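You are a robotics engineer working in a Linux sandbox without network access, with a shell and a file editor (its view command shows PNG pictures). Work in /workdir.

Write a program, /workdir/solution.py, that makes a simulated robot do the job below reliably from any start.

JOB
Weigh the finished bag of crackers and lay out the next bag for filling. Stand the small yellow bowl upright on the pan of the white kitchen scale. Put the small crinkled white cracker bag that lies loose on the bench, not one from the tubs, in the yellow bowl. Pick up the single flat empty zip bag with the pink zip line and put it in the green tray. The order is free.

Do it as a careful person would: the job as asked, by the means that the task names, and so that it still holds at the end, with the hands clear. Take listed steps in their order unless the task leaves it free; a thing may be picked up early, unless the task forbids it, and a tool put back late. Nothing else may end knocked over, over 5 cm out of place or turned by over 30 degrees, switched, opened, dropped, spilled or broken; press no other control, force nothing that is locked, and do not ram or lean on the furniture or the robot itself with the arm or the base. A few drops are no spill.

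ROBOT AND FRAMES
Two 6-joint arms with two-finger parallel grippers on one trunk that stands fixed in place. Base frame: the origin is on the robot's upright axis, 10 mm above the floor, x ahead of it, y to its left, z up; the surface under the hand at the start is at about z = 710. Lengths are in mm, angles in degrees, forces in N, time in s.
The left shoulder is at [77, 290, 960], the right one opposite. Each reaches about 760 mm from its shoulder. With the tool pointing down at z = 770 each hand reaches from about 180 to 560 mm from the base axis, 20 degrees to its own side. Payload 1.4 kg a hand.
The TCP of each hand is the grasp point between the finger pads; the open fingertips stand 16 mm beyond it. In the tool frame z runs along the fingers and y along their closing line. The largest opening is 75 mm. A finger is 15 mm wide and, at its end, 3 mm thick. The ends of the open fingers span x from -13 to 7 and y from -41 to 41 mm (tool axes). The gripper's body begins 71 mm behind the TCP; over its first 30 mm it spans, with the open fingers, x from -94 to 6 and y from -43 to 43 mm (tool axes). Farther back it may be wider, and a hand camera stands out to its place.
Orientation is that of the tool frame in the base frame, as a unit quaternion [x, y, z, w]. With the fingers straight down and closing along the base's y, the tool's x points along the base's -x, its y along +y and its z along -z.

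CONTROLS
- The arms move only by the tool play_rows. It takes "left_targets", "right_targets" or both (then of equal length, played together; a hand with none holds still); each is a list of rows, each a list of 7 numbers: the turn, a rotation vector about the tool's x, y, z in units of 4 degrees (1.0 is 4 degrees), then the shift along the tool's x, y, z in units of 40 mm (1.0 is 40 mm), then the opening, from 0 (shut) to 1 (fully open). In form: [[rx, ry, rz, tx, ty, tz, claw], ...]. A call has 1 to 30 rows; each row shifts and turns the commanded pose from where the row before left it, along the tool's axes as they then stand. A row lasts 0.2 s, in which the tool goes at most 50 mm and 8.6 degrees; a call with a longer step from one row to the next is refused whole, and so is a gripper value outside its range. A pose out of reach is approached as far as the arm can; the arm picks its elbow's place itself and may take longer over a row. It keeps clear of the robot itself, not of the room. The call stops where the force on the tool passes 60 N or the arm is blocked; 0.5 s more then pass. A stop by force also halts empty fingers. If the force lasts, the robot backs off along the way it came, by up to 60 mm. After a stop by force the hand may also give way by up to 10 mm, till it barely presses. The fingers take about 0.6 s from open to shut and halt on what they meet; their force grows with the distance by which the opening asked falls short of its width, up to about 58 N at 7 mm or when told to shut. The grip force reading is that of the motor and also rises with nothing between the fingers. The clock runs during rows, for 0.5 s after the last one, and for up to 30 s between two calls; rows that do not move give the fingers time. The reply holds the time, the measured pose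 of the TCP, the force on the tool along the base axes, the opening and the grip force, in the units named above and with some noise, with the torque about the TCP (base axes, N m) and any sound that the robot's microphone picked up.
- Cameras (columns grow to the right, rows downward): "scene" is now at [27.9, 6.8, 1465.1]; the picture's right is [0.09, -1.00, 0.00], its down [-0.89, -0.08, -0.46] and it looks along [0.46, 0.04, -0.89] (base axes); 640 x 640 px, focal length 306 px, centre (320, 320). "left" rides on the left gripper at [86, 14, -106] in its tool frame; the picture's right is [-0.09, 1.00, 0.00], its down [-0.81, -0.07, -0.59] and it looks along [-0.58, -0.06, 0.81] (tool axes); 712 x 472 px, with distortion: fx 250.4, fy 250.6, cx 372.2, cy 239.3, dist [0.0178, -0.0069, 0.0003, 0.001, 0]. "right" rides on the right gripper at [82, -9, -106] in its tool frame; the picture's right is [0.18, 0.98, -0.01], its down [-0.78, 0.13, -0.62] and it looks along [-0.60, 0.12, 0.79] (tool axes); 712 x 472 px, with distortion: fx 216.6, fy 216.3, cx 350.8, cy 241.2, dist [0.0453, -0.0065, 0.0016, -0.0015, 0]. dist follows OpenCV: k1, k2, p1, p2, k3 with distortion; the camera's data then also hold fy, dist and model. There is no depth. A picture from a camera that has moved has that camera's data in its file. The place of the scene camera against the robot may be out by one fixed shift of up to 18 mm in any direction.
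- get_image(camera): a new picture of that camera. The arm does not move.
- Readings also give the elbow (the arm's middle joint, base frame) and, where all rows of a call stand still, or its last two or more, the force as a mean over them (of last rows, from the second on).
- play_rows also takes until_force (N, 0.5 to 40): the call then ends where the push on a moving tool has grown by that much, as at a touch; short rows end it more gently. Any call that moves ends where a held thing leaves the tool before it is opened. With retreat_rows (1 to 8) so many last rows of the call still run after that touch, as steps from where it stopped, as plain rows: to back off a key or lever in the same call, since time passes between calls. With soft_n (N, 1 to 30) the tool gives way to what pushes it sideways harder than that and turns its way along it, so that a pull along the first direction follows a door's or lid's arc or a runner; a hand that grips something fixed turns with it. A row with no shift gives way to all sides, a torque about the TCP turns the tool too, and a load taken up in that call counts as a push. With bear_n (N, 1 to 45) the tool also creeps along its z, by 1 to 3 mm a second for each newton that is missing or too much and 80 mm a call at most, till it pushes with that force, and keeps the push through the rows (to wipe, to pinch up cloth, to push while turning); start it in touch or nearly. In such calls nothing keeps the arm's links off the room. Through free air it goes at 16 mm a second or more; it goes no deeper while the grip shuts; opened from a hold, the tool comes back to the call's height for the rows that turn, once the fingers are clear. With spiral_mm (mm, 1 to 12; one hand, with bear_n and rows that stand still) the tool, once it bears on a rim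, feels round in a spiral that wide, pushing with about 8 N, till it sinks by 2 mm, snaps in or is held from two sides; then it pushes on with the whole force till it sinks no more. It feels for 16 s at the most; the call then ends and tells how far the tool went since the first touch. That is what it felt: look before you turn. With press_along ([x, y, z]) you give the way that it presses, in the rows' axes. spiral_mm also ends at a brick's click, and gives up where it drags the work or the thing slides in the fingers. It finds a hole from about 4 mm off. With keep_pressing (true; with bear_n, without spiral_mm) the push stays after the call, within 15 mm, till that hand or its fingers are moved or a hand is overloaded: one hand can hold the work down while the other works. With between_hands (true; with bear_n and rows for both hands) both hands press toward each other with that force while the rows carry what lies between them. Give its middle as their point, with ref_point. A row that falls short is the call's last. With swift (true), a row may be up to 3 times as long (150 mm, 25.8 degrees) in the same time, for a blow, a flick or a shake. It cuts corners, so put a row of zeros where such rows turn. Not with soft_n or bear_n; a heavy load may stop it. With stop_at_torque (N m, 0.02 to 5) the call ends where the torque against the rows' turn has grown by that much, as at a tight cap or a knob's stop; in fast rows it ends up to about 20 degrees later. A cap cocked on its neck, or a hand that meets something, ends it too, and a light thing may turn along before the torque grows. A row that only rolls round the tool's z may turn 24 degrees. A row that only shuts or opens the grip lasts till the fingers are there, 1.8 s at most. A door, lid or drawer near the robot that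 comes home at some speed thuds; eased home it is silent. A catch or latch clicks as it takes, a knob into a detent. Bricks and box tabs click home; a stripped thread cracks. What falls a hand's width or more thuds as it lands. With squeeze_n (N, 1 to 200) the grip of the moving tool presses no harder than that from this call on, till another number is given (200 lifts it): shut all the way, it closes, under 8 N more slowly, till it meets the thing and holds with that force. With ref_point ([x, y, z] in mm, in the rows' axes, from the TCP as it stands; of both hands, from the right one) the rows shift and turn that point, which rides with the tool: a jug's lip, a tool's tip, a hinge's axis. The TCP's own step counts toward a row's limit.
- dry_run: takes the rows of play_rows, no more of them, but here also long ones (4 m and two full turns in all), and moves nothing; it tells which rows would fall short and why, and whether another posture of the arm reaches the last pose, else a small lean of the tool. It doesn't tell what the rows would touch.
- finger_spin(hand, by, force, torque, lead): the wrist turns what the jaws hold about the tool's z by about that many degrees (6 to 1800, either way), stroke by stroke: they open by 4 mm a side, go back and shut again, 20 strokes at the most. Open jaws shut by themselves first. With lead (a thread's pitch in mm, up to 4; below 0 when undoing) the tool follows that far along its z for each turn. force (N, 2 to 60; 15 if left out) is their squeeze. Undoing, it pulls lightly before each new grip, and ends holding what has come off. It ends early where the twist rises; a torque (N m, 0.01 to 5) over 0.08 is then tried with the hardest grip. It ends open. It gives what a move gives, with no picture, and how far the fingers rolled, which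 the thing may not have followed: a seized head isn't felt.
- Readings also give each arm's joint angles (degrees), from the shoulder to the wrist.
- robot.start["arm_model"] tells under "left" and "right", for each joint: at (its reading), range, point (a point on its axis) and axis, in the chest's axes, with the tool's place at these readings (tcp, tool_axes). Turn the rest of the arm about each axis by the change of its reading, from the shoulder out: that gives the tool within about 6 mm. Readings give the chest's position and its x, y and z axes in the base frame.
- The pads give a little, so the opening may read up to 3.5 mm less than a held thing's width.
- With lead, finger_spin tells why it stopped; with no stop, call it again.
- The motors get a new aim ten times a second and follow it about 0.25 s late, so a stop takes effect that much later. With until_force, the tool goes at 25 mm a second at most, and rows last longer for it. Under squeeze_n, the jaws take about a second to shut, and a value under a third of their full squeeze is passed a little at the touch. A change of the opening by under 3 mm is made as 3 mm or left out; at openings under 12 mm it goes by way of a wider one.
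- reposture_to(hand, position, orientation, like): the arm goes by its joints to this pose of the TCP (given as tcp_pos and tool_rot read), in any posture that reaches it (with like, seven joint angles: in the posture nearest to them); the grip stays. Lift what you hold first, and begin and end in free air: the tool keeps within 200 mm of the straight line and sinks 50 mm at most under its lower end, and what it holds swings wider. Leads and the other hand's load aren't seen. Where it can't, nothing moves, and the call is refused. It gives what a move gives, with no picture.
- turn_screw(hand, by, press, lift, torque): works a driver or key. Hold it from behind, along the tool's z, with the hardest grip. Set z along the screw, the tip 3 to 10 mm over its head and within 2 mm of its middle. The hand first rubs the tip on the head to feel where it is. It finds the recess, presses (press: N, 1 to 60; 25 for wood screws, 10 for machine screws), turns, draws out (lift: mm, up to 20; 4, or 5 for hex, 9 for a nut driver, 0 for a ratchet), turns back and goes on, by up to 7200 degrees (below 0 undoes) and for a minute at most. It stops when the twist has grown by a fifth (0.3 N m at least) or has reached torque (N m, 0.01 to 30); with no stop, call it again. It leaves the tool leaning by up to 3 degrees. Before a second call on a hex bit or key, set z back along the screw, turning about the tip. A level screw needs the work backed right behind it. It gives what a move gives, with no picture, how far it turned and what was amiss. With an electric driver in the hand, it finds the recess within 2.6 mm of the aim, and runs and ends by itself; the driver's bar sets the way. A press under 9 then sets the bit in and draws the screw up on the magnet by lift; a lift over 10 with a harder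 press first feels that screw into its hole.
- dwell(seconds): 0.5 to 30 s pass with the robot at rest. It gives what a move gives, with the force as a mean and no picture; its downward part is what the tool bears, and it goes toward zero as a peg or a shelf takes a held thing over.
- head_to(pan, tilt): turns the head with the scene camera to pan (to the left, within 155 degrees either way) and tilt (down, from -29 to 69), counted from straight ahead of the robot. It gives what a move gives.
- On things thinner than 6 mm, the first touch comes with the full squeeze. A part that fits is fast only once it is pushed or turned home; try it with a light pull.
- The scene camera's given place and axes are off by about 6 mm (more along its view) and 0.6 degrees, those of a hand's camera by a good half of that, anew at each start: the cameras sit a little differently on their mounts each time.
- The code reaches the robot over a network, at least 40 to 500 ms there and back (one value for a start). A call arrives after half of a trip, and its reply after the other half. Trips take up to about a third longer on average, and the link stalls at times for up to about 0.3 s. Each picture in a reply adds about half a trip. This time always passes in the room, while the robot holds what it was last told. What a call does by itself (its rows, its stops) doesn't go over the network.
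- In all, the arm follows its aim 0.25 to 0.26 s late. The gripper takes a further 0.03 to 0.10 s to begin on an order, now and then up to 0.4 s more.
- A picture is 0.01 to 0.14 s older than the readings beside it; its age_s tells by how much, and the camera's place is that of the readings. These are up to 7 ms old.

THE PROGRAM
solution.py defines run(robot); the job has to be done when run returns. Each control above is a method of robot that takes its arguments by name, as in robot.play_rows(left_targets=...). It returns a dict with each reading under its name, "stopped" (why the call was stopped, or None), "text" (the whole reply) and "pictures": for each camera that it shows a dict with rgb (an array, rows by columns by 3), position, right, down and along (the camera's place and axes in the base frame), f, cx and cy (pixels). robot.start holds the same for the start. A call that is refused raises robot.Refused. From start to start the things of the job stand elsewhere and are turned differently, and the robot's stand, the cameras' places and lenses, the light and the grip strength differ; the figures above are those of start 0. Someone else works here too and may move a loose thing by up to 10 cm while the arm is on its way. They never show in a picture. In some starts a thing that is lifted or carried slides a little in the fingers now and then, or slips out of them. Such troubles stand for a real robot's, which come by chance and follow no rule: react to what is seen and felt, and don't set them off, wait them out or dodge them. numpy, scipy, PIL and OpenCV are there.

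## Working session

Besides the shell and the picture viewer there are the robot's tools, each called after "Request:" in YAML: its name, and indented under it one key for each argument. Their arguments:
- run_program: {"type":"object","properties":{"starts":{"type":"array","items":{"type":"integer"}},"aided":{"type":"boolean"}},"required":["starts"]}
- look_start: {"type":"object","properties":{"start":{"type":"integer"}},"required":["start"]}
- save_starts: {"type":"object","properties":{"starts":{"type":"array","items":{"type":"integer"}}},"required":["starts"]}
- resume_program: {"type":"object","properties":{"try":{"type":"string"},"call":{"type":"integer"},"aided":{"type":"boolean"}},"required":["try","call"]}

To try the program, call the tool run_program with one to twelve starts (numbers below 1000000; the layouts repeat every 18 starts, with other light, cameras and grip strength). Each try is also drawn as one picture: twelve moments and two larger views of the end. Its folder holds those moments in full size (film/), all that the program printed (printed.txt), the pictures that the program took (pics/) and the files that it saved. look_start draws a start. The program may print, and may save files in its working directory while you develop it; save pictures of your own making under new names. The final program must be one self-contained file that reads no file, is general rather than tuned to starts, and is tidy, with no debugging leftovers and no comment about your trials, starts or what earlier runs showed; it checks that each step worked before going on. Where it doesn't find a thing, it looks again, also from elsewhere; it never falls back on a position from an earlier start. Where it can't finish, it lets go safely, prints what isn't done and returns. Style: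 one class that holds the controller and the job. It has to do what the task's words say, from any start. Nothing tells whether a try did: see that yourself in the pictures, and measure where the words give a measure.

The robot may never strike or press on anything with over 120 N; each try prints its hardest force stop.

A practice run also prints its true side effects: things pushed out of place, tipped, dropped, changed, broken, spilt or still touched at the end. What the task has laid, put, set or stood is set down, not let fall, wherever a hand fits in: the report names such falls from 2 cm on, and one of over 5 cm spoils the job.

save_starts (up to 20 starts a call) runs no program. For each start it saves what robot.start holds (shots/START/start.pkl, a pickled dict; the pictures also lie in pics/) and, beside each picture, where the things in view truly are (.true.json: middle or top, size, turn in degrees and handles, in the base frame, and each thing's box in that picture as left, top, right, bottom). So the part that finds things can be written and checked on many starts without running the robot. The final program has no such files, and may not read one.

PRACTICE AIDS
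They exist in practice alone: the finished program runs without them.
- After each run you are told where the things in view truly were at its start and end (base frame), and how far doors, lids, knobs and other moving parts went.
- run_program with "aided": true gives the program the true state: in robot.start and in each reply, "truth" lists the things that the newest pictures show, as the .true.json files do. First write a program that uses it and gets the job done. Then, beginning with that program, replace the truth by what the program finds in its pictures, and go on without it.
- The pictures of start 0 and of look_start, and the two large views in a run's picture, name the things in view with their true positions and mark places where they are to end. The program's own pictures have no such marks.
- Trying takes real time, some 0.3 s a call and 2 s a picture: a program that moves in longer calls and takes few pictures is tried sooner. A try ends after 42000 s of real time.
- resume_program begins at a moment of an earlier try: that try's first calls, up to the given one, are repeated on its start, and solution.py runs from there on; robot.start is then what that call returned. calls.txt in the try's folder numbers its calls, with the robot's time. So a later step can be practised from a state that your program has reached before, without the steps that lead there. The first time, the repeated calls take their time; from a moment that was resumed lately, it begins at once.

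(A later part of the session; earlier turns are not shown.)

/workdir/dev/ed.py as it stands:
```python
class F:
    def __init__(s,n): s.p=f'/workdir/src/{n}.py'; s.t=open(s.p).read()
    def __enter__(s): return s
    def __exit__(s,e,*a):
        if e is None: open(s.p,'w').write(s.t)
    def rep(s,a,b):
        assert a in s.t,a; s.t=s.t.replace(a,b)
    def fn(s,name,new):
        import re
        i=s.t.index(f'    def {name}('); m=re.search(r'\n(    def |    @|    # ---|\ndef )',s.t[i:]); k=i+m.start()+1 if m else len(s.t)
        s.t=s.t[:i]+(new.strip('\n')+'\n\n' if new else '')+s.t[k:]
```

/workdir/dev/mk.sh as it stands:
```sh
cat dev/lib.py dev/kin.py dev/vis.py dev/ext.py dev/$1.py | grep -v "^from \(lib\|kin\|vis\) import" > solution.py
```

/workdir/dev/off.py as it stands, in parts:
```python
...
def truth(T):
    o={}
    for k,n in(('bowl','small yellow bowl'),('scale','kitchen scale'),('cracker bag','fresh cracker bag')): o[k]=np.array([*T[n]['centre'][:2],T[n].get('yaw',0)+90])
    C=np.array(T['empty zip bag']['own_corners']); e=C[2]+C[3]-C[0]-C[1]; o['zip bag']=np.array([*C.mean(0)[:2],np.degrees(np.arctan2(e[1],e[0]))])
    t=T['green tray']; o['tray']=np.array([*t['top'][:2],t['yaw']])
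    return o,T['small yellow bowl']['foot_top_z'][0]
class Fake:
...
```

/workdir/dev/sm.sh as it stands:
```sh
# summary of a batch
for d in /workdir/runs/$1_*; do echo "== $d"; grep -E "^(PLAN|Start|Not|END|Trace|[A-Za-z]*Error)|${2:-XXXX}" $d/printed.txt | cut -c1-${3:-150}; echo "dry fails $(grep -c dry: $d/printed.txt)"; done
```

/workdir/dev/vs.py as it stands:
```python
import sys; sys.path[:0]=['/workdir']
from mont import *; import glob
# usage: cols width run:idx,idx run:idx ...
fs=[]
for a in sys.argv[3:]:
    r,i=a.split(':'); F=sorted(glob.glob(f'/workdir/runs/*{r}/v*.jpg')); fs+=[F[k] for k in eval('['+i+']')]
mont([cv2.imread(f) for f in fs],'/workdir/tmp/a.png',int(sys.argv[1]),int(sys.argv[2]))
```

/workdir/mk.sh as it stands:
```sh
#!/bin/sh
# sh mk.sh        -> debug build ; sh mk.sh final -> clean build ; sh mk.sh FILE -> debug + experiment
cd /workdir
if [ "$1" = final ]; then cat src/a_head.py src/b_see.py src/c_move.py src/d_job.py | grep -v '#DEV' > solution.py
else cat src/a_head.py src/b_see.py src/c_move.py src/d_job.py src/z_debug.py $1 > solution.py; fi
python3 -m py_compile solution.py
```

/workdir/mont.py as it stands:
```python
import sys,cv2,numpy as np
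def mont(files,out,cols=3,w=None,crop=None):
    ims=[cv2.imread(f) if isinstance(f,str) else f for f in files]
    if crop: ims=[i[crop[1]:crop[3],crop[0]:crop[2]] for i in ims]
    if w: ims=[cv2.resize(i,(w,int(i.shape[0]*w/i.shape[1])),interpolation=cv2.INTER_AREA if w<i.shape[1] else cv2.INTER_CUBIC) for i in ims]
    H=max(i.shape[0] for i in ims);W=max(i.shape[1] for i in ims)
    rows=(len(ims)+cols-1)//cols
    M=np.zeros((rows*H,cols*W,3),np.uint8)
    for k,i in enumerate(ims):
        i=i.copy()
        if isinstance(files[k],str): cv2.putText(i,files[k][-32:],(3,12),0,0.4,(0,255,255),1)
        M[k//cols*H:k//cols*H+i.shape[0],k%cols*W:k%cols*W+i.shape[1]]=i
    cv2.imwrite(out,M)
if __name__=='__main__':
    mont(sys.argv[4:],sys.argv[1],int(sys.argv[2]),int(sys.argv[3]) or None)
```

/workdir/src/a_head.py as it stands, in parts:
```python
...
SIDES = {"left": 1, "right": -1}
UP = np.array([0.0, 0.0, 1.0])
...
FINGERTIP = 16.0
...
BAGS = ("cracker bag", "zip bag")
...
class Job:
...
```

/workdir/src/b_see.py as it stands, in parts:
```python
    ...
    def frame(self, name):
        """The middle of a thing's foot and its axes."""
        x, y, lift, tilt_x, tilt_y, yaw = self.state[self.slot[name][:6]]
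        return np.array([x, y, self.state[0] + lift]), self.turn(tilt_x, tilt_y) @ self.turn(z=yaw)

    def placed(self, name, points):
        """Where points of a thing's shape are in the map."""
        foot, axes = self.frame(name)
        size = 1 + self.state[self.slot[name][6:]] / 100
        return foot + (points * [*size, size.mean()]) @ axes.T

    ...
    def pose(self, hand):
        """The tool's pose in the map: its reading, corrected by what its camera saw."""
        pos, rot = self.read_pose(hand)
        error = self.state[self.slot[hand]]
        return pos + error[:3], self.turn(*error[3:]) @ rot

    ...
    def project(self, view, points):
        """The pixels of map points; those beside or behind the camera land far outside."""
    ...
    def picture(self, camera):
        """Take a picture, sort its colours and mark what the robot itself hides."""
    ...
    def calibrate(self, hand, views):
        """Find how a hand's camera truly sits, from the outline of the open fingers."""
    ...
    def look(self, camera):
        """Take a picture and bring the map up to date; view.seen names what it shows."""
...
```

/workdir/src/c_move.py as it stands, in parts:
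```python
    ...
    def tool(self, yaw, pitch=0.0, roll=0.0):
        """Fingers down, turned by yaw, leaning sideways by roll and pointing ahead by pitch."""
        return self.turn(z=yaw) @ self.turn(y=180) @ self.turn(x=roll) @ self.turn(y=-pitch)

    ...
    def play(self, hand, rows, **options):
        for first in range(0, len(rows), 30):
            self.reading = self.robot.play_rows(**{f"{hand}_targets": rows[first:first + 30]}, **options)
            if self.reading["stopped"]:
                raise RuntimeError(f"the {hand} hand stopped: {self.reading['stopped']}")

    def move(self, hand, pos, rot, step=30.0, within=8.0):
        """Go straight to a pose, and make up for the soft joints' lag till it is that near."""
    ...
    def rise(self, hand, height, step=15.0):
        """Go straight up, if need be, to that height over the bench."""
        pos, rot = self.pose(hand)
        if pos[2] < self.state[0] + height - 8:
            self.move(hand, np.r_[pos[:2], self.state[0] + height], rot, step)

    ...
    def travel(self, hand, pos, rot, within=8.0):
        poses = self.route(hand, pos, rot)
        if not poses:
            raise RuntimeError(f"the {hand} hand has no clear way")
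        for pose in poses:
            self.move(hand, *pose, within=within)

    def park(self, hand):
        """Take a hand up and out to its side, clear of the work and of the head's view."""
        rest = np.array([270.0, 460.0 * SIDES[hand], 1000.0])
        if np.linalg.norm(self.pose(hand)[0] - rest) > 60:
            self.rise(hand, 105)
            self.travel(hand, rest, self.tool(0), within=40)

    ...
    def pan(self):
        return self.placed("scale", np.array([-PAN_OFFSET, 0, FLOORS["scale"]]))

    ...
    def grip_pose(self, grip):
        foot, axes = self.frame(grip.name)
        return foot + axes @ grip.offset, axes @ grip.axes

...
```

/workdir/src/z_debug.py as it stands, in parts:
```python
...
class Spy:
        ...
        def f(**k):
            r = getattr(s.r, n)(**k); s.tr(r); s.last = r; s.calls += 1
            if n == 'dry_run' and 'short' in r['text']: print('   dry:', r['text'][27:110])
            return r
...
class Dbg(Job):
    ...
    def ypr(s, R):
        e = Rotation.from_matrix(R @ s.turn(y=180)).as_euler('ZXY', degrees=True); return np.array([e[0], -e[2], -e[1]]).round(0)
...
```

```bash
cd /workdir && python3 - <<'E'
import sys; sys.path.insert(0,'dev')
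from ed import F
with F('z_debug') as f:
    f.rep("class Spy:", """import builtins
def print(*a):
    with open('dbg.txt', 'a') as f: builtins.print(*a, file=f)
    if str(a[0])[:3] in ('Sta', 'Not', 'END', 'RES', 'Don'): builtins.print(*a)
class Spy:""")
E
sed -i 's/printed.txt/dbg.txt/g' dev/sm.sh
cat > dev/x1.py <<'E'

def run(robot):
    j = Dbg(Spy(robot)); j.reading = j.robot.head_to(pan=0, tilt=64)
    for hand in SIDES:
        first = j.picture(hand); j.park(hand); j.calibrate(hand, [first, j.picture(hand)])
    j.look('scene'); h = 'right'; name = 'zip bag'
    def Z(t):
        T = j.robot.truth['empty zip bag']; p, R = j.pose(h); print('RES', t, 'tcp', (p - j.state[0] * UP).round(1), j.ypr(R), j.reading[h + '_finger_gap'], j.reading[h + '_wrist_force'], 'bag', T['centre'][:2], T['lies_open'])
    def bear(n, rows):
        R = j.pose(h)[1]; j.play(h, rows, bear_n=n, press_along=[float(v) for v in -R[2]], squeeze_n=200)
    still = lambda k: [[0, 0, 0, 0, 0, 0, j.gap[h] / 75]] * k
    for yaw, pitch, n in ((90, 12, 4), (0, 12, 7), (90, 12, 7), (45, 12, 7)):
        foot, axes = j.frame(name)
        yaw = min((yaw, yaw + 180), key=lambda y: abs(j.ypr(axes @ j.tool(y, pitch))[0] - 20))
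        rot = j.tool(yaw, pitch); g = SimpleNamespace(hand=h, name=name, offset=[0, 0, 1] - rot @ [5, 0, FINGERTIP], axes=rot)
        j.gap[h] = 32
        for hh in (85, 28):
            p, R = j.grip_pose(g); j.travel(h, p - hh * R[:, 2], R, within=hh / 8); j.look(h)
        j.handled.add(name)
        p, R = j.grip_pose(g); j.move(h, p + 5 * UP, R, step=8, within=2); Z(f'--- {yaw} {pitch} {n}')
        bear(n, still(10)); Z('bear'); bear(n, still(10)); Z('bear')
        j.gap[h] = 0; bear(n, [[0] * 6 + [float(c) / 75] for c in (26, 20, 14, 7, 0, 0)]); j.look(h); Z('shut')
        j.rise(h, 60, 10); j.look(h); Z('up')
        j.move(h, p + 8 * UP, R, step=8, within=4); bear(3, still(10)); Z('down')
        j.gap[h] = 62; bear(3, [[0] * 6 + [float(c) / 75] for c in (15, 30, 45, 62, 62)]); j.rise(h, 100); j.look(h); Z('open')
E
sh mk.sh dev/x1.py
```

```text
(no output)
```

Request:
run_program:
  starts: [2]
  aided: true

```text
start 2: the program ran to its end; ended at 180 s after 114 calls; force stops 0; side effects: none; picture: runs/016_start2/film.png
truly, at the start (base frame, mm): small yellow bowl middle [310.0, 29.0, 744.0], turned 163.0 degrees; kitchen scale pan top [525.0, 189.0, 738.0], turned 38.0 degrees; fresh cracker bag middle [472.0, -84.0, 730.0], turned -138.0 degrees; weighing bowl top [310.0, 29.0, 724.0], turned 163.0 degrees; empty zip bag middle [506.0, -187.0, 720.0], its own corners [[466.0, -228.0, 721.0], [527.0, -239.0, 720.0], [545.0, -149.0, 720.0], [484.0, -137.0, 720.0]], 100% lying open; green tray top [621.0, -372.0, 724.0], turned -48.0 degrees; mixed cracker bag middle [607.0, 65.0, 885.0], turned -124.0 degrees; mixed cracker bag middle [593.0, -10.0, 873.0], turned -88.0 degrees; mixed cracker bag middle [605.0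, 47.0, 820.0], turned -131.0 degrees; mixed cracker bag middle [629.0, 5.0, 917.0], turned 107.0 degrees; kitchen scale middle [536.0, 175.0, 729.0], turned 38.0 degrees; mixed cracker bag middle [652.0, 28.0, 908.0], turned -138.0 degrees; mixed cracker bag middle [628.0, -65.0, 900.0], turned 13.0 degrees; mixed cracker bag middle [659.0, 98.0, 851.0], turned -171.0 degrees; mixed cracker bag middle [659.0, -6.0, 868.0], turned -159.0 degrees; mixed cracker bag middle [611.0, 7.0, 754.0], turned 13.0 degrees
truly, at the end (base frame, mm): small yellow bowl middle [310.0, 29.0, 744.0], turned 163.0 degrees; kitchen scale pan top [525.0, 189.0, 738.0], turned 38.0 degrees; fresh cracker bag middle [472.0, -84.0, 730.0], turned -138.0 degrees; weighing bowl top [310.0, 29.0, 724.0], turned 163.0 degrees; empty zip bag middle [475.0, -158.0, 724.0], its own corners [[436.0, -178.0, 730.0], [477.0, -193.0, 725.0], [517.0, -152.0, 720.0], [477.0, -113.0, 722.0]], 64% lying open; green tray top [633.0, -389.0, 724.0], turned -49.0 degrees; mixed cracker bag middle [616.0, -55.0, 768.0], turned -50.0 degrees; mixed cracker bag middle [637.0, -84.0, 860.0], turned 150.0 degrees; mixed cracker bag middle [600.0, -24.0, 822.0], turned -71.0 degrees; mixed cracker bag middle [628.0, -65.0, 900.0], turned 13.0 degrees; mixed cracker bag middle [675.0, -88.0, 769.0], turned -7.0 degrees; mixed cracker bag middle [593.0, -10.0, 873.0], turned -88.0 degrees; mixed cracker bag middle [661.0, -43.0, 834.0], turned 35.0 degrees; hanging edge of the table cloth middle [472.0, -335.0, 662.0], its own corners [[323.0, -175.0, 500.0], [628.0, -507.0, 674.0], [629.0, -507.0, 700.0], [315.0, -163.0, 700.0]], 37% lying open; mixed cracker bag middle [707.0, -81.0, 815.0], turned -166.0 degrees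; mixed cracker bag middle [611.0, 7.0, 754.0], turned 13.0 degrees
6.5] bag [506.0, -187.0] 1.0
RES shut tcp [ 515.4 -187.3   16.6] [-11.  12.  -1.] 1.4 [-4.7, -0.4, 7.9] bag [510.0, -185.0] 0.71
RES up tcp [ 514.8 -187.6   58.6] [-11.  13.  -1.] 1.4 [0.0, -0.9, -1.9] bag [510.0, -185.0] 0.63
RES down tcp [ 512.6 -189.8   16.5] [-11.  12.  -0.] 1.4 [-2.5, 0.3, 5.1] bag [507.0, -186.0] 0.73
RES open tcp [ 515.8 -185.8  102. ] [-11.  14.  -1.] 61.6 [-2.5, -0.4, -3.9] bag [498.0, -206.0] 0.89
RES --- 0 12 7 tcp [ 507.2 -201.    21.8] [60. 12. -0.] 31.7 [-9.5, -3.0, 2.7] bag [506.0, -198.0] 0.86
RES bear tcp [ 507.4 -201.3   20.8] [60. 12. -0.] 31.7 [-4.0, -0.8, 7.4] bag [506.0, -199.0] 0.87
RES bear tcp [ 507.5 -201.7   20.6] [60. 12. -0.] 31.7 [-4.6, -1.8, 10.4] bag [506.0, -199.0] 0.87
RES shut tcp [ 510.5 -204.9   21. ] [59.  8.  3.] 1.4 [1.5, 0.8, 11.5] bag [512.0, -198.0] 0.6
RES up tcp [ 507.9 -205.4   59.9] [60.  5.  1.] 1.4 [-0.6, -0.9, -2.0] bag [508.0, -200.0] 0.66
RES down tcp [ 513.7 -199.5   23.2] [60. 13.  1.] 1.4 [-2.7, 0.1, 4.2] bag [515.0, -192.0] 0.65
RES open tcp [ 518.2 -199.6  109.4] [60. 13.  4.] 62.6 [0.7, -0.3, -2.4] bag [491.0, -184.0] 0.72
RES --- 270 12 7 tcp [ 512.8 -190.1   32.7] [-6. 13.  1.] 31.7 [1.2, -4.0, 21.5] bag [496.0, -175.0] 0.74
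RES bear tcp [ 513.  -190.5   33.7] [-6. 13.  1.] 31.7 [4.3, -2.4, 13.5] bag [496.0, -175.0] 0.74
RES bear tcp [ 513.  -190.5   34. ] [-6. 13.  1.] 31.7 [3.7, -1.5, 11.1] bag [496.0, -175.0] 0.74
RES shut tcp [ 513.8 -191.7   33.2] [-5. 13. -0.] 0.0 [2.9, -2.9, 11.2] bag [498.0, -160.0] 0.7
RES up tcp [ 511.2 -187.5   62.5] [-4. 12. -0.] 0.0 [9.1, 1.8, -3.6] bag [491.0, -152.0] 0.71
RES down tcp [ 513.3 -187.4   33.5] [-6. 13. -0.] 0.0 [2.5, -0.5, 9.3] bag [491.0, -152.0] 0.71
RES open tcp [ 515.8 -162.5   98.1] [-5. 13. -2.] 62.3 [6.2, 2.5, -2.0] bag [487.0, -152.0] 0.71
RES --- 225 12 7 tcp [ 495.3 -180.6   29. ] [-65.  11.   0.] 32.4 [2.8, -0.8, 14.8] bag [485.0, -153.0] 0.7
RES bear tcp [ 495.4 -182.    29.5] [-65.  11.  -0.] 32.4 [-0.5, 0.4, 11.7] bag [485.0, -153.0] 0.7
RES bear tcp [ 495.4 -182.8   29.5] [-65.  11.  -0.] 32.4 [-1.7, 0.5, 11.4] bag [485.0, -153.0] 0.7
RES shut tcp [ 494.3 -183.    29.8] [-65.  11.  -0.] 1.4 [-1.8, -0.1, 9.8] bag [496.0, -156.0] 0.6
RES up tcp [ 494.6 -196.3   58.4] [-67.  12.   3.] 1.4 [0.5, 0.2, -1.1] bag [490.0, -164.0] 0.54
RES down tcp [ 499.6 -183.2   34.3] [-65.  12.  -1.] 1.4 [3.9, 0.2, 8.7] bag [497.0, -151.0] 0.6
RES open tcp [ 509.1 -176.   102. ] [-65.  13.  -3.] 62.3 [8.7, 2.1, -2.1] bag [475.0, -158.0] 0.64
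```

```bash
cd /workdir && head -22 runs/016_start2/dbg.txt | cut -c1-200; python3 dev/vs.py 4 450 016_start2:0,2,3,4,5,7,8,10,12,13,15,20
```

```text
  mv l [270. 460. 285.] [-0.  0. -0.] x1 err [-0.7  0.4 -1.5] [0.2 0.  0. ] F[-5. -5. -4.] g74.9
MOUNT left [-1.  -1.6  9. ]
  mv r [ 270. -460.  285.] [-0.  0. -0.] x1 err [-2.2  0.7  0. ] [-0.   0.5  0.1] F[-3.  3. -4.] g74.9
MOUNT right [ 4.  0. -4.]
9 LOOK 0 scene z712 e[-0.2  0.8  1.3 -0.1  0.2  0. ] bo(317,23,-88) tu(700,-4,-90) sc(545,171,-52) tr(629,-380,-48) cr(480,-90,-48) zi(513,-195,80)
  mv r [ 498. -192.  101.] [-10.  12.   0.] x1 err [ 6.1 -2.3  5.6] [ 0.2 -0.7 -0. ] F[4. 1. 0.] g32.0
16 LOOK 1 right z717 e[ 2.5 -1.8 -1.7 -1.3 -0.7  1.2] cr(476,-87,-48) zi(509,-191,79)
  mv r [ 504. -190.   45.] [-11.  12.   0.] x1 err [ 2.2 -1.   2.2] [-0.3 -0.3  0. ] F[-6. -2.  2.] g32.0
19 LOOK 2 right z717 e[ 2.5 -2.5 -1.4 -1.2 -0.8  1.3] cr(476,-86,-49) zi(509,-190,79)
  mv r [ 510. -191.   23.] [-11.  12.   0.] x2 err [-0.1  1.  -0.8] [-0.   0.1 -0.1] F[-6. -2.  1.] g32.0
RES --- 270 12 4 tcp [ 510.1 -189.7   22. ] [-11.  12.   0.] 32.0 [-6.1, -2.5, 0.6] bag [506.0, -187.0] 1.0
RES bear tcp [ 511.4 -188.9   17.5] [-11.  12.  -0.] 32.0 [-5.4, -1.4, 6.0] bag [506.0, -187.0] 1.0
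RES bear tcp [ 511.4 -189.1   17.4] [-11.  12.  -0.] 32.0 [-4.0, -2.2, 6.5] bag [506.0, -187.0] 1.0
31 LOOK 3 right z717 e[ 2.8 -1.5 -1.9 -0.8 -0.7  1.3] cr(476,-87,-49) zi(530,-193,163)
RES shut tcp [ 515.4 -187.3   16.6] [-11.  12.  -1.] 1.4 [-4.7, -0.4, 7.9] bag [510.0, -185.0] 0.71
  mv r [ 515. -187.   60.] [-11.  12.  -1.] x2 err [-0.2  0.3 -1. ] [ 0.1 -0.2  0. ] F[ 0. -1. -2.] g1.4
36 LOOK 4 right z717 e[ 2.4 -2.1 -2.4 -1.2 -0.8  1.3] cr(477,-87,-49) zi(548,-195,161)
RES up tcp [ 514.8 -187.6   58.6] [-11.  13.  -1.] 1.4 [0.0, -0.9, -1.9] bag [510.0, -185.0] 0.63
  mv r [ 510. -191.   26.] [-11.  12.   0.] x2 err [1.2 0.7 0.3] [ 0.1 -0.3  0.1] F[ 1. -0.  1.] g1.4
RES down tcp [ 512.6 -189.8   16.5] [-11.  12.  -0.] 1.4 [-2.5, 0.3, 5.1] bag [507.0, -186.0] 0.73
  mv r [ 516. -186.  100.] [-11.  13.  -1.] x2 err [ 1.1 -1.4  1.3] [-0.6 -0.1 -0.2] F[-2. -0. -4.] g61.6
47 LOOK 5 right z717 e[ 0.8 -0.7 -1.5 -1.2 -1.3  1.1] sc(542,174,-52) cr(477,-87,-49) zi(501,-217,79)
```

View /workdir/tmp/a.png

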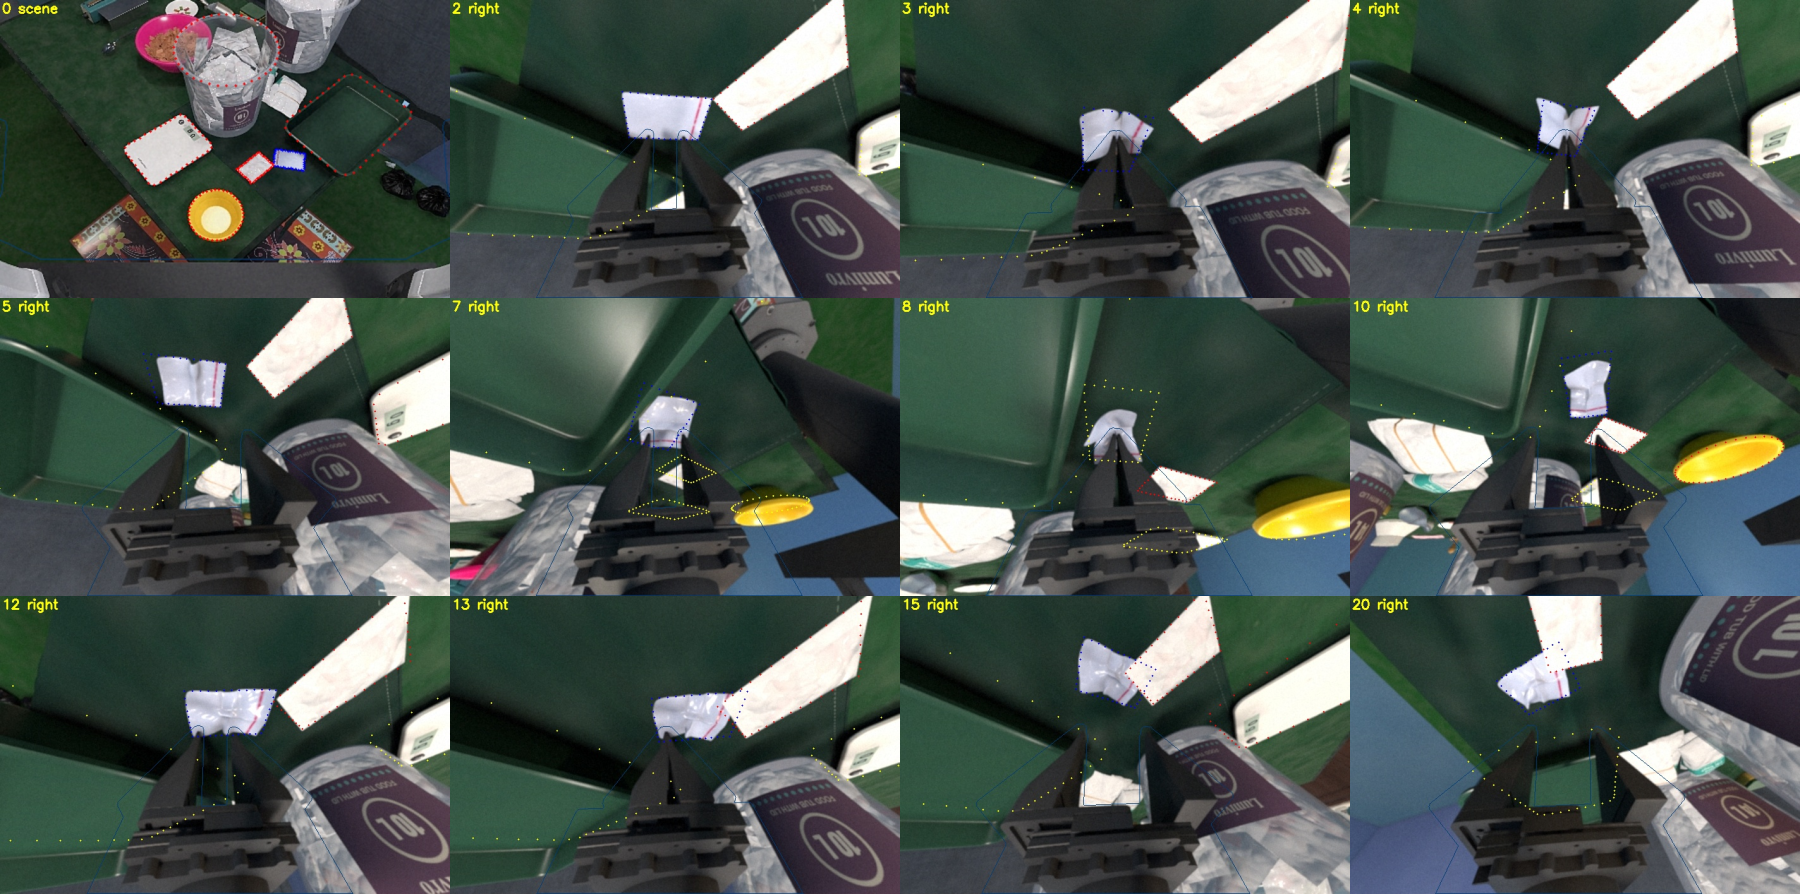

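```bash
cd /workdir && python3 dev/vs.py 3 600 015_start22:15,17,19,21,20,16
```

```text
(no output)
```

View /workdir/tmp/a.png

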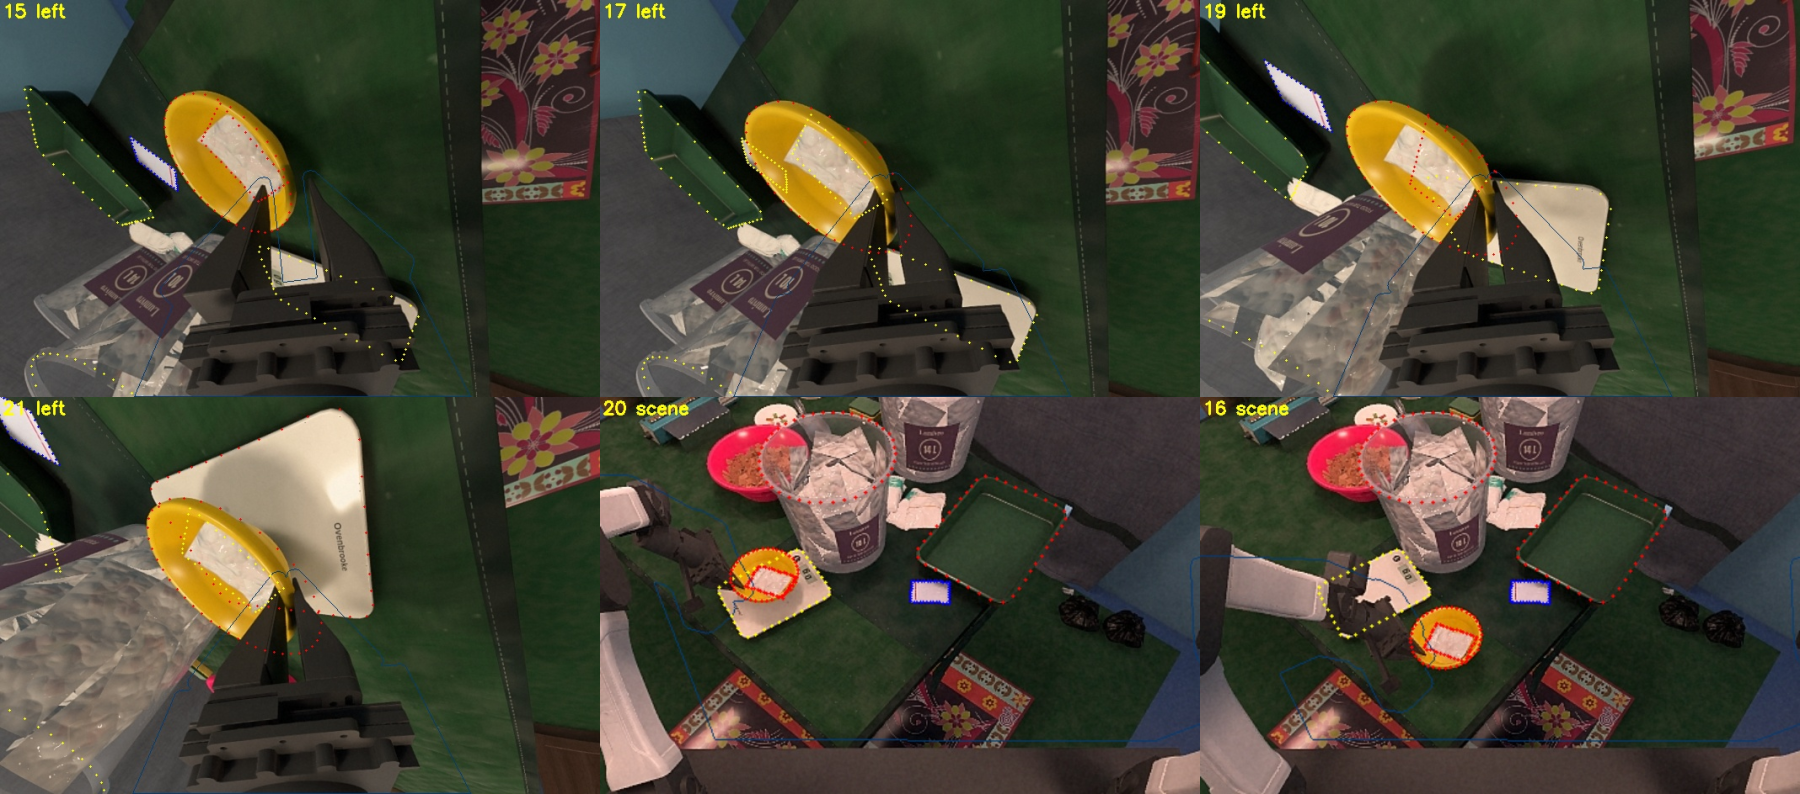

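```bash
cd /workdir && cat tmp/o1.py; cat > tmp/o2.py <<'E'
import sys; sys.path[:0]=['/workdir/dev']
from off import *
import os
for f in sorted(glob.glob('/workdir/runs/01[345]_*/log.pkl')+glob.glob('/workdir/runs/005_*/*.pkl')+glob.glob('/workdir/runs/013_*/*.pkl')):
    L=pickle.load(open(f,'rb')); L=L['log'] if isinstance(L,dict) else L
    e=[x for x in L if x['cam']=='scene'][0]
    r=Fake(L); j=Job(r); r.e=e; j.reading=e['read']; v=j.look('scene'); T,z=truth(e['truth'])
    s=''
    for b in v.bags:
        lab=[n[:2] for n in BAGS if np.linalg.norm(T[n][:2]-b.xy)<35]
        s+=f" | {lab[0] if lab else b.xy.round()} {b.score:.2f} p{b.pink:.3f}"
    print(f.split('/')[-2], {n[:2]:round(float(x.score)/.75,2) for n,x in v.spots.items()}, s)
E
python3 tmp/o2.py
```

```text
import sys; sys.path[:0]=['/workdir/dev']
from off import *
import vis
from multiprocessing import Pool
cv2.setNumThreads(1)
def one(f):
    out=[];ims=[];t=time.time()
    def cb(j,v,e,i,L):
        T,z=truth(L[-1]['truth']); s=f"{f[-10:-8]} {i} "
        k=truth_fit(j,v,T,z); x=k.state[k.slot[v.camera]]; d=j.state[j.slot[v.camera]]-x[:6]
        s+=f"h{d[2]-j.state[0]+z:.1f} t{d[3]:.1f},{d[4]:.1f} "
        for n in('bowl','scale','tray','cracker bag','zip bag'):
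            if n in v.seen:
                p=j.frame(n)[0]-v.pivot-j.state[j.slot[v.camera]][:3]; p=j.turn(z=-d[5])@p+v.pivot+x[:3]
                s+=f"{n[0]}{np.linalg.norm(p[:2]-T[n][:2]):.0f} "
        s+=' sz'+','.join(f'{j.state[j.slot[n][6:]].mean():.1f}' for n in('bowl','scale','cracker bag','zip bag','tray'))+' e'+','.join(f'{a:.0f}' for a in x)
        if 0:
          s+=' '.join(f"{sp.score:.2f}" for sp in v.spots.values())
          for b in v.bags:
            n=[k[0] for k in BAGS if np.linalg.norm(b.xy-T[k][:2])<42]
            s+=f"|{''.join(n) or b.xy} {b.score:.2f} {b.pink*100:.1f}"
        out.append(s); ims.append(draw(j,v,e['pic']['rgb']))
    replay(f,cb); return out,ims,time.time()-t
R=Pool(2).map(one,sorted(glob.glob('runs/013_*/log.pkl'))[1::2])
for o,_,t in R: print('\n'.join(o))
print(t)
pickle.dump([r[1] for r in R],open('tmp/ims.pkl','wb'))
005_start0 {'bo': 0.93, 'tu': 0.64, 'sc': 0.89, 'tr': 0.6}  | cr 0.93 p0.012 | zi 0.89 p0.035 | [246. 369.] 0.24 p0.128 | [ 648. -120.] 0.18 p0.005
005_start4 {'bo': 0.94, 'tu': 0.56, 'sc': 0.79, 'tr': 0.69}  | cr 0.89 p0.010 | zi 0.83 p0.055 | [879. -81.] 0.21 p0.004 | [810. -81.] 0.36 p0.003
005_start7 {'bo': 0.98, 'tu': 0.55, 'sc': 0.9, 'tr': 0.73}  | cr 0.88 p0.006 | zi 0.87 p0.052 | [ 714. -222.] 0.19 p0.002 | [ 795. -249.] 0.25 p0.002
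013_start19 {'bo': 0.99, 'tu': 0.56, 'sc': 0.9, 'tr': 0.71}  | cr 0.97 p0.010 | zi 0.89 p0.042 | [ 660. -171.] 0.19 p0.004 | [ 744. -192.] 0.24 p0.006
013_start19 {'bo': 0.99, 'tu': 0.56, 'sc': 0.9, 'tr': 0.71}  | cr 0.97 p0.010 | zi 0.89 p0.042 | [ 660. -171.] 0.19 p0.004 | [ 744. -192.] 0.24 p0.006
013_start20 {'bo': 0.98, 'tu': 0.53, 'sc': 0.84, 'tr': 0.71}  | cr 0.81 p0.012 | zi 0.88 p0.049 | [312.  18.] 0.69 p0.010 | [ 696. -237.] 0.19 p0.003
013_start20 {'bo': 0.98, 'tu': 0.53, 'sc': 0.84, 'tr': 0.71}  | cr 0.81 p0.012 | zi 0.88 p0.049 | [312.  18.] 0.69 p0.010 | [ 696. -237.] 0.19 p0.003
013_start21 {'bo': 0.54, 'tu': 0.59, 'sc': 0.81, 'tr': 0.63}  | zi 0.78 p0.027 | cr 0.79 p0.007 | [ 804. -156.] 0.19 p0.004 | [ 726. -144.] 0.37 p0.004
013_start21 {'bo': 0.54, 'tu': 0.59, 'sc': 0.81, 'tr': 0.63}  | zi 0.78 p0.027 | cr 0.79 p0.007 | [ 804. -156.] 0.19 p0.004 | [ 726. -144.] 0.37 p0.004
013_start23 {'bo': 0.98, 'tu': 0.43, 'sc': 0.85, 'tr': 0.71}  | cr 0.97 p0.019 | zi 0.90 p0.055 | [ 696. -123.] 0.20 p0.015 | [ 774. -147.] 0.26 p0.006
013_start23 {'bo': 0.98, 'tu': 0.43, 'sc': 0.85, 'tr': 0.71}  | cr 0.97 p0.019 | zi 0.90 p0.055 | [ 696. -123.] 0.20 p0.015 | [ 774. -147.] 0.26 p0.006
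013_start26 {'bo': 0.79, 'tu': 0.58, 'sc': 0.92, 'tr': 0.67}  | cr 0.90 p0.011 | zi 0.88 p0.032 | [ 717. -168.] 0.18 p0.005 | [ 795. -201.] 0.27 p0.005
013_start26 {'bo': 0.79, 'tu': 0.58, 'sc': 0.92, 'tr': 0.67}  | cr 0.90 p0.011 | zi 0.88 p0.032 | [ 717. -168.] 0.18 p0.005 | [ 795. -201.] 0.27 p0.005
013_start28 {'bo': 0.95, 'tu': 0.57, 'sc': 0.86, 'tr': 0.73}  | zi 0.95 p0.028 | cr 0.93 p0.011 | [ 660. -186.] 0.17 p0.005 | [ 747. -207.] 0.21 p0.005
013_start28 {'bo': 0.95, 'tu': 0.57, 'sc': 0.86, 'tr': 0.73}  | zi 0.95 p0.028 | cr 0.93 p0.011 | [ 660. -186.] 0.17 p0.005 | [ 747. -207.] 0.21 p0.005
013_start29 {'bo': 0.93, 'tu': 0.52, 'sc': 0.95, 'tr': 0.7}  | cr 0.94 p0.008 | zi 0.89 p0.047 | [300. 144.] 0.46 p0.026 | [243. 369.] 0.24 p0.060
013_start29 {'bo': 0.93, 'tu': 0.52, 'sc': 0.95, 'tr': 0.7}  | cr 0.94 p0.008 | zi 0.89 p0.047 | [300. 144.] 0.46 p0.026 | [243. 369.] 0.24 p0.060
013_start30 {'bo': 0.95, 'tu': 0.61, 'sc': 0.9, 'tr': 0.68}  | cr 0.90 p0.008 | [285.  99.] 0.42 p0.025 | zi 0.33 p0.055 | [ 783. -141.] 0.25 p0.004
013_start30 {'bo': 0.95, 'tu': 0.61, 'sc': 0.9, 'tr': 0.68}  | cr 0.90 p0.008 | [285.  99.] 0.42 p0.025 | zi 0.33 p0.055 | [ 783. -141.] 0.25 p0.004
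013_start32 {'bo': 0.94, 'tu': 0.6, 'sc': 0.82, 'tr': 0.7}  | zi 0.90 p0.050 | cr 0.80 p0.017 | [288.  93.] 0.57 p0.029 | [249. 327.] 0.28 p0.041
013_start32 {'bo': 0.94, 'tu': 0.6, 'sc': 0.82, 'tr': 0.7}  | zi 0.90 p0.050 | cr 0.80 p0.017 | [288.  93.] 0.57 p0.029 | [249. 327.] 0.28 p0.041
013_start33 {'bo': 0.8, 'tu': 0.65, 'sc': 0.85, 'tr': 0.74}  | zi 0.90 p0.030 | cr 0.86 p0.014 | [ 756. -222.] 0.24 p0.003 | [ 678. -204.] 0.34 p0.003
013_start33 {'bo': 0.8, 'tu': 0.65, 'sc': 0.85, 'tr': 0.74}  | zi 0.90 p0.030 | cr 0.86 p0.014 | [ 756. -222.] 0.24 p0.003 | [ 678. -204.] 0.34 p0.003
013_start34 {'bo': 0.94, 'tu': 0.57, 'sc': 0.93, 'tr': 0.74}  | zi 0.89 p0.049 | cr 0.89 p0.007 | [ 714. -198.] 0.18 p0.002 | [ 771. -120.] 0.19 p0.005
013_start34 {'bo': 0.94, 'tu': 0.57, 'sc': 0.93, 'tr': 0.74}  | zi 0.89 p0.049 | cr 0.89 p0.007 | [ 714. -198.] 0.18 p0.002 | [ 771. -120.] 0.19 p0.005
013_start35 {'bo': 0.99, 'tu': 0.61, 'sc': 0.82, 'tr': 0.69}  | cr 0.94 p0.011 | zi 0.83 p0.031 | [ 711. -108.] 0.18 p0.002 | [ 795. -126.] 0.22 p0.003
013_start35 {'bo': 0.99, 'tu': 0.61, 'sc': 0.82, 'tr': 0.69}  | cr 0.94 p0.011 | zi 0.83 p0.031 | [ 711. -108.] 0.18 p0.002 | [ 795. -126.] 0.22 p0.003
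014_start32 {'bo': 0.93, 'tu': 0.59, 'sc': 0.81, 'tr': 0.7}  | zi 0.90 p0.058 | cr 0.78 p0.018 | [282.  96.] 0.65 p0.034 | [255. 336.] 0.28 p0.043
015_start20 {'bo': 0.98, 'tu': 0.54, 'sc': 0.82, 'tr': 0.7}  | cr 0.80 p0.010 | zi 0.89 p0.049 | [312.  18.] 0.68 p0.009 | [ 699. -231.] 0.20 p0.003
015_start21 {'bo': 0.54, 'tu': 0.6, 'sc': 0.82, 'tr': 0.65}  | zi 0.79 p0.034 | cr 0.77 p0.008 | [ 801. -156.] 0.18 p0.005 | [ 735. -147.] 0.35 p0.004
015_start22 {'bo': 0.9, 'tu': 0.58, 'sc': 0.78, 'tr': 0.65}  | cr 0.83 p0.010 | zi 0.81 p0.057 | [ 792. -105.] 0.14 p0.007 | [804. -15.] 0.25 p0.006
015_start30 {'bo': 0.93, 'tu': 0.57, 'sc': 0.9, 'tr': 0.68}  | cr 0.87 p0.007 | zi 0.32 p0.058 | [ 786. -138.] 0.25 p0.004 | [ 711. -132.] 0.34 p0.005
```

```bash
cd /workdir && cat > tmp/o3.py <<'E'
import sys; sys.path[:0]=['/workdir/dev']
from off import *
ims=[]
for n in ('005_start0','013_start21','013_start32','013_start20','013_start29','013_start33'):
    f=glob.glob(f'/workdir/runs/{n}/*.pkl')[0]
    L=pickle.load(open(f,'rb')); L=L['log'] if isinstance(L,dict) else L
    e=[x for x in L if x['cam']=='scene'][0]
    r=Fake(L); j=Job(r); r.e=e; j.reading=e['read']; v=j.look('scene'); T,z=truth(e['truth'])
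    im=e['pic']['rgb'][:,:,::-1]; m=np.zeros_like(im); m[v.green]=(0,90,0); m[v.yellow]=(0,220,220); m[v.white]=255
    ims.append(np.vstack([im[220:420,130:470],m[220:420,130:470]]))
    px=lambda p: e['pic']['rgb'][tuple(j.project(v,p).round().astype(int)[::-1])]
    print(n,'bowl',px(j.placed('bowl',4*UP)),'cr',px(j.placed('cracker bag',15*UP)),'zip',px(j.placed('zip bag',UP)),'scale',px(j.pan()),np.median(v.pink[v.white]).round(3))
mont(ims,'/workdir/tmp/a.png',3,600)
E
python3 tmp/o3.py
```

```text
005_start0 bowl [227 207 133] cr [205 205 211] zip [176 189 213] scale [203 206 206] 0.004
013_start21 bowl [237 196 121] cr [247 232 219] zip [182 177 187] scale [241 224 209] 0.01
013_start32 bowl [255 245 195] cr [253 247 253] zip [255 251 255] scale [254 243 254] 0.058
013_start20 bowl [240 234 232] cr [209 204 221] zip [204 210 242] scale [226 222 232] 0.039
013_start29 bowl [243 248 182] cr [242 246 248] zip [220 233 251] scale [231 240 239] 0.002
013_start33 bowl [255 207 101] cr [235 208 211] zip [213 203 222] scale [246 221 219] 0.05
```

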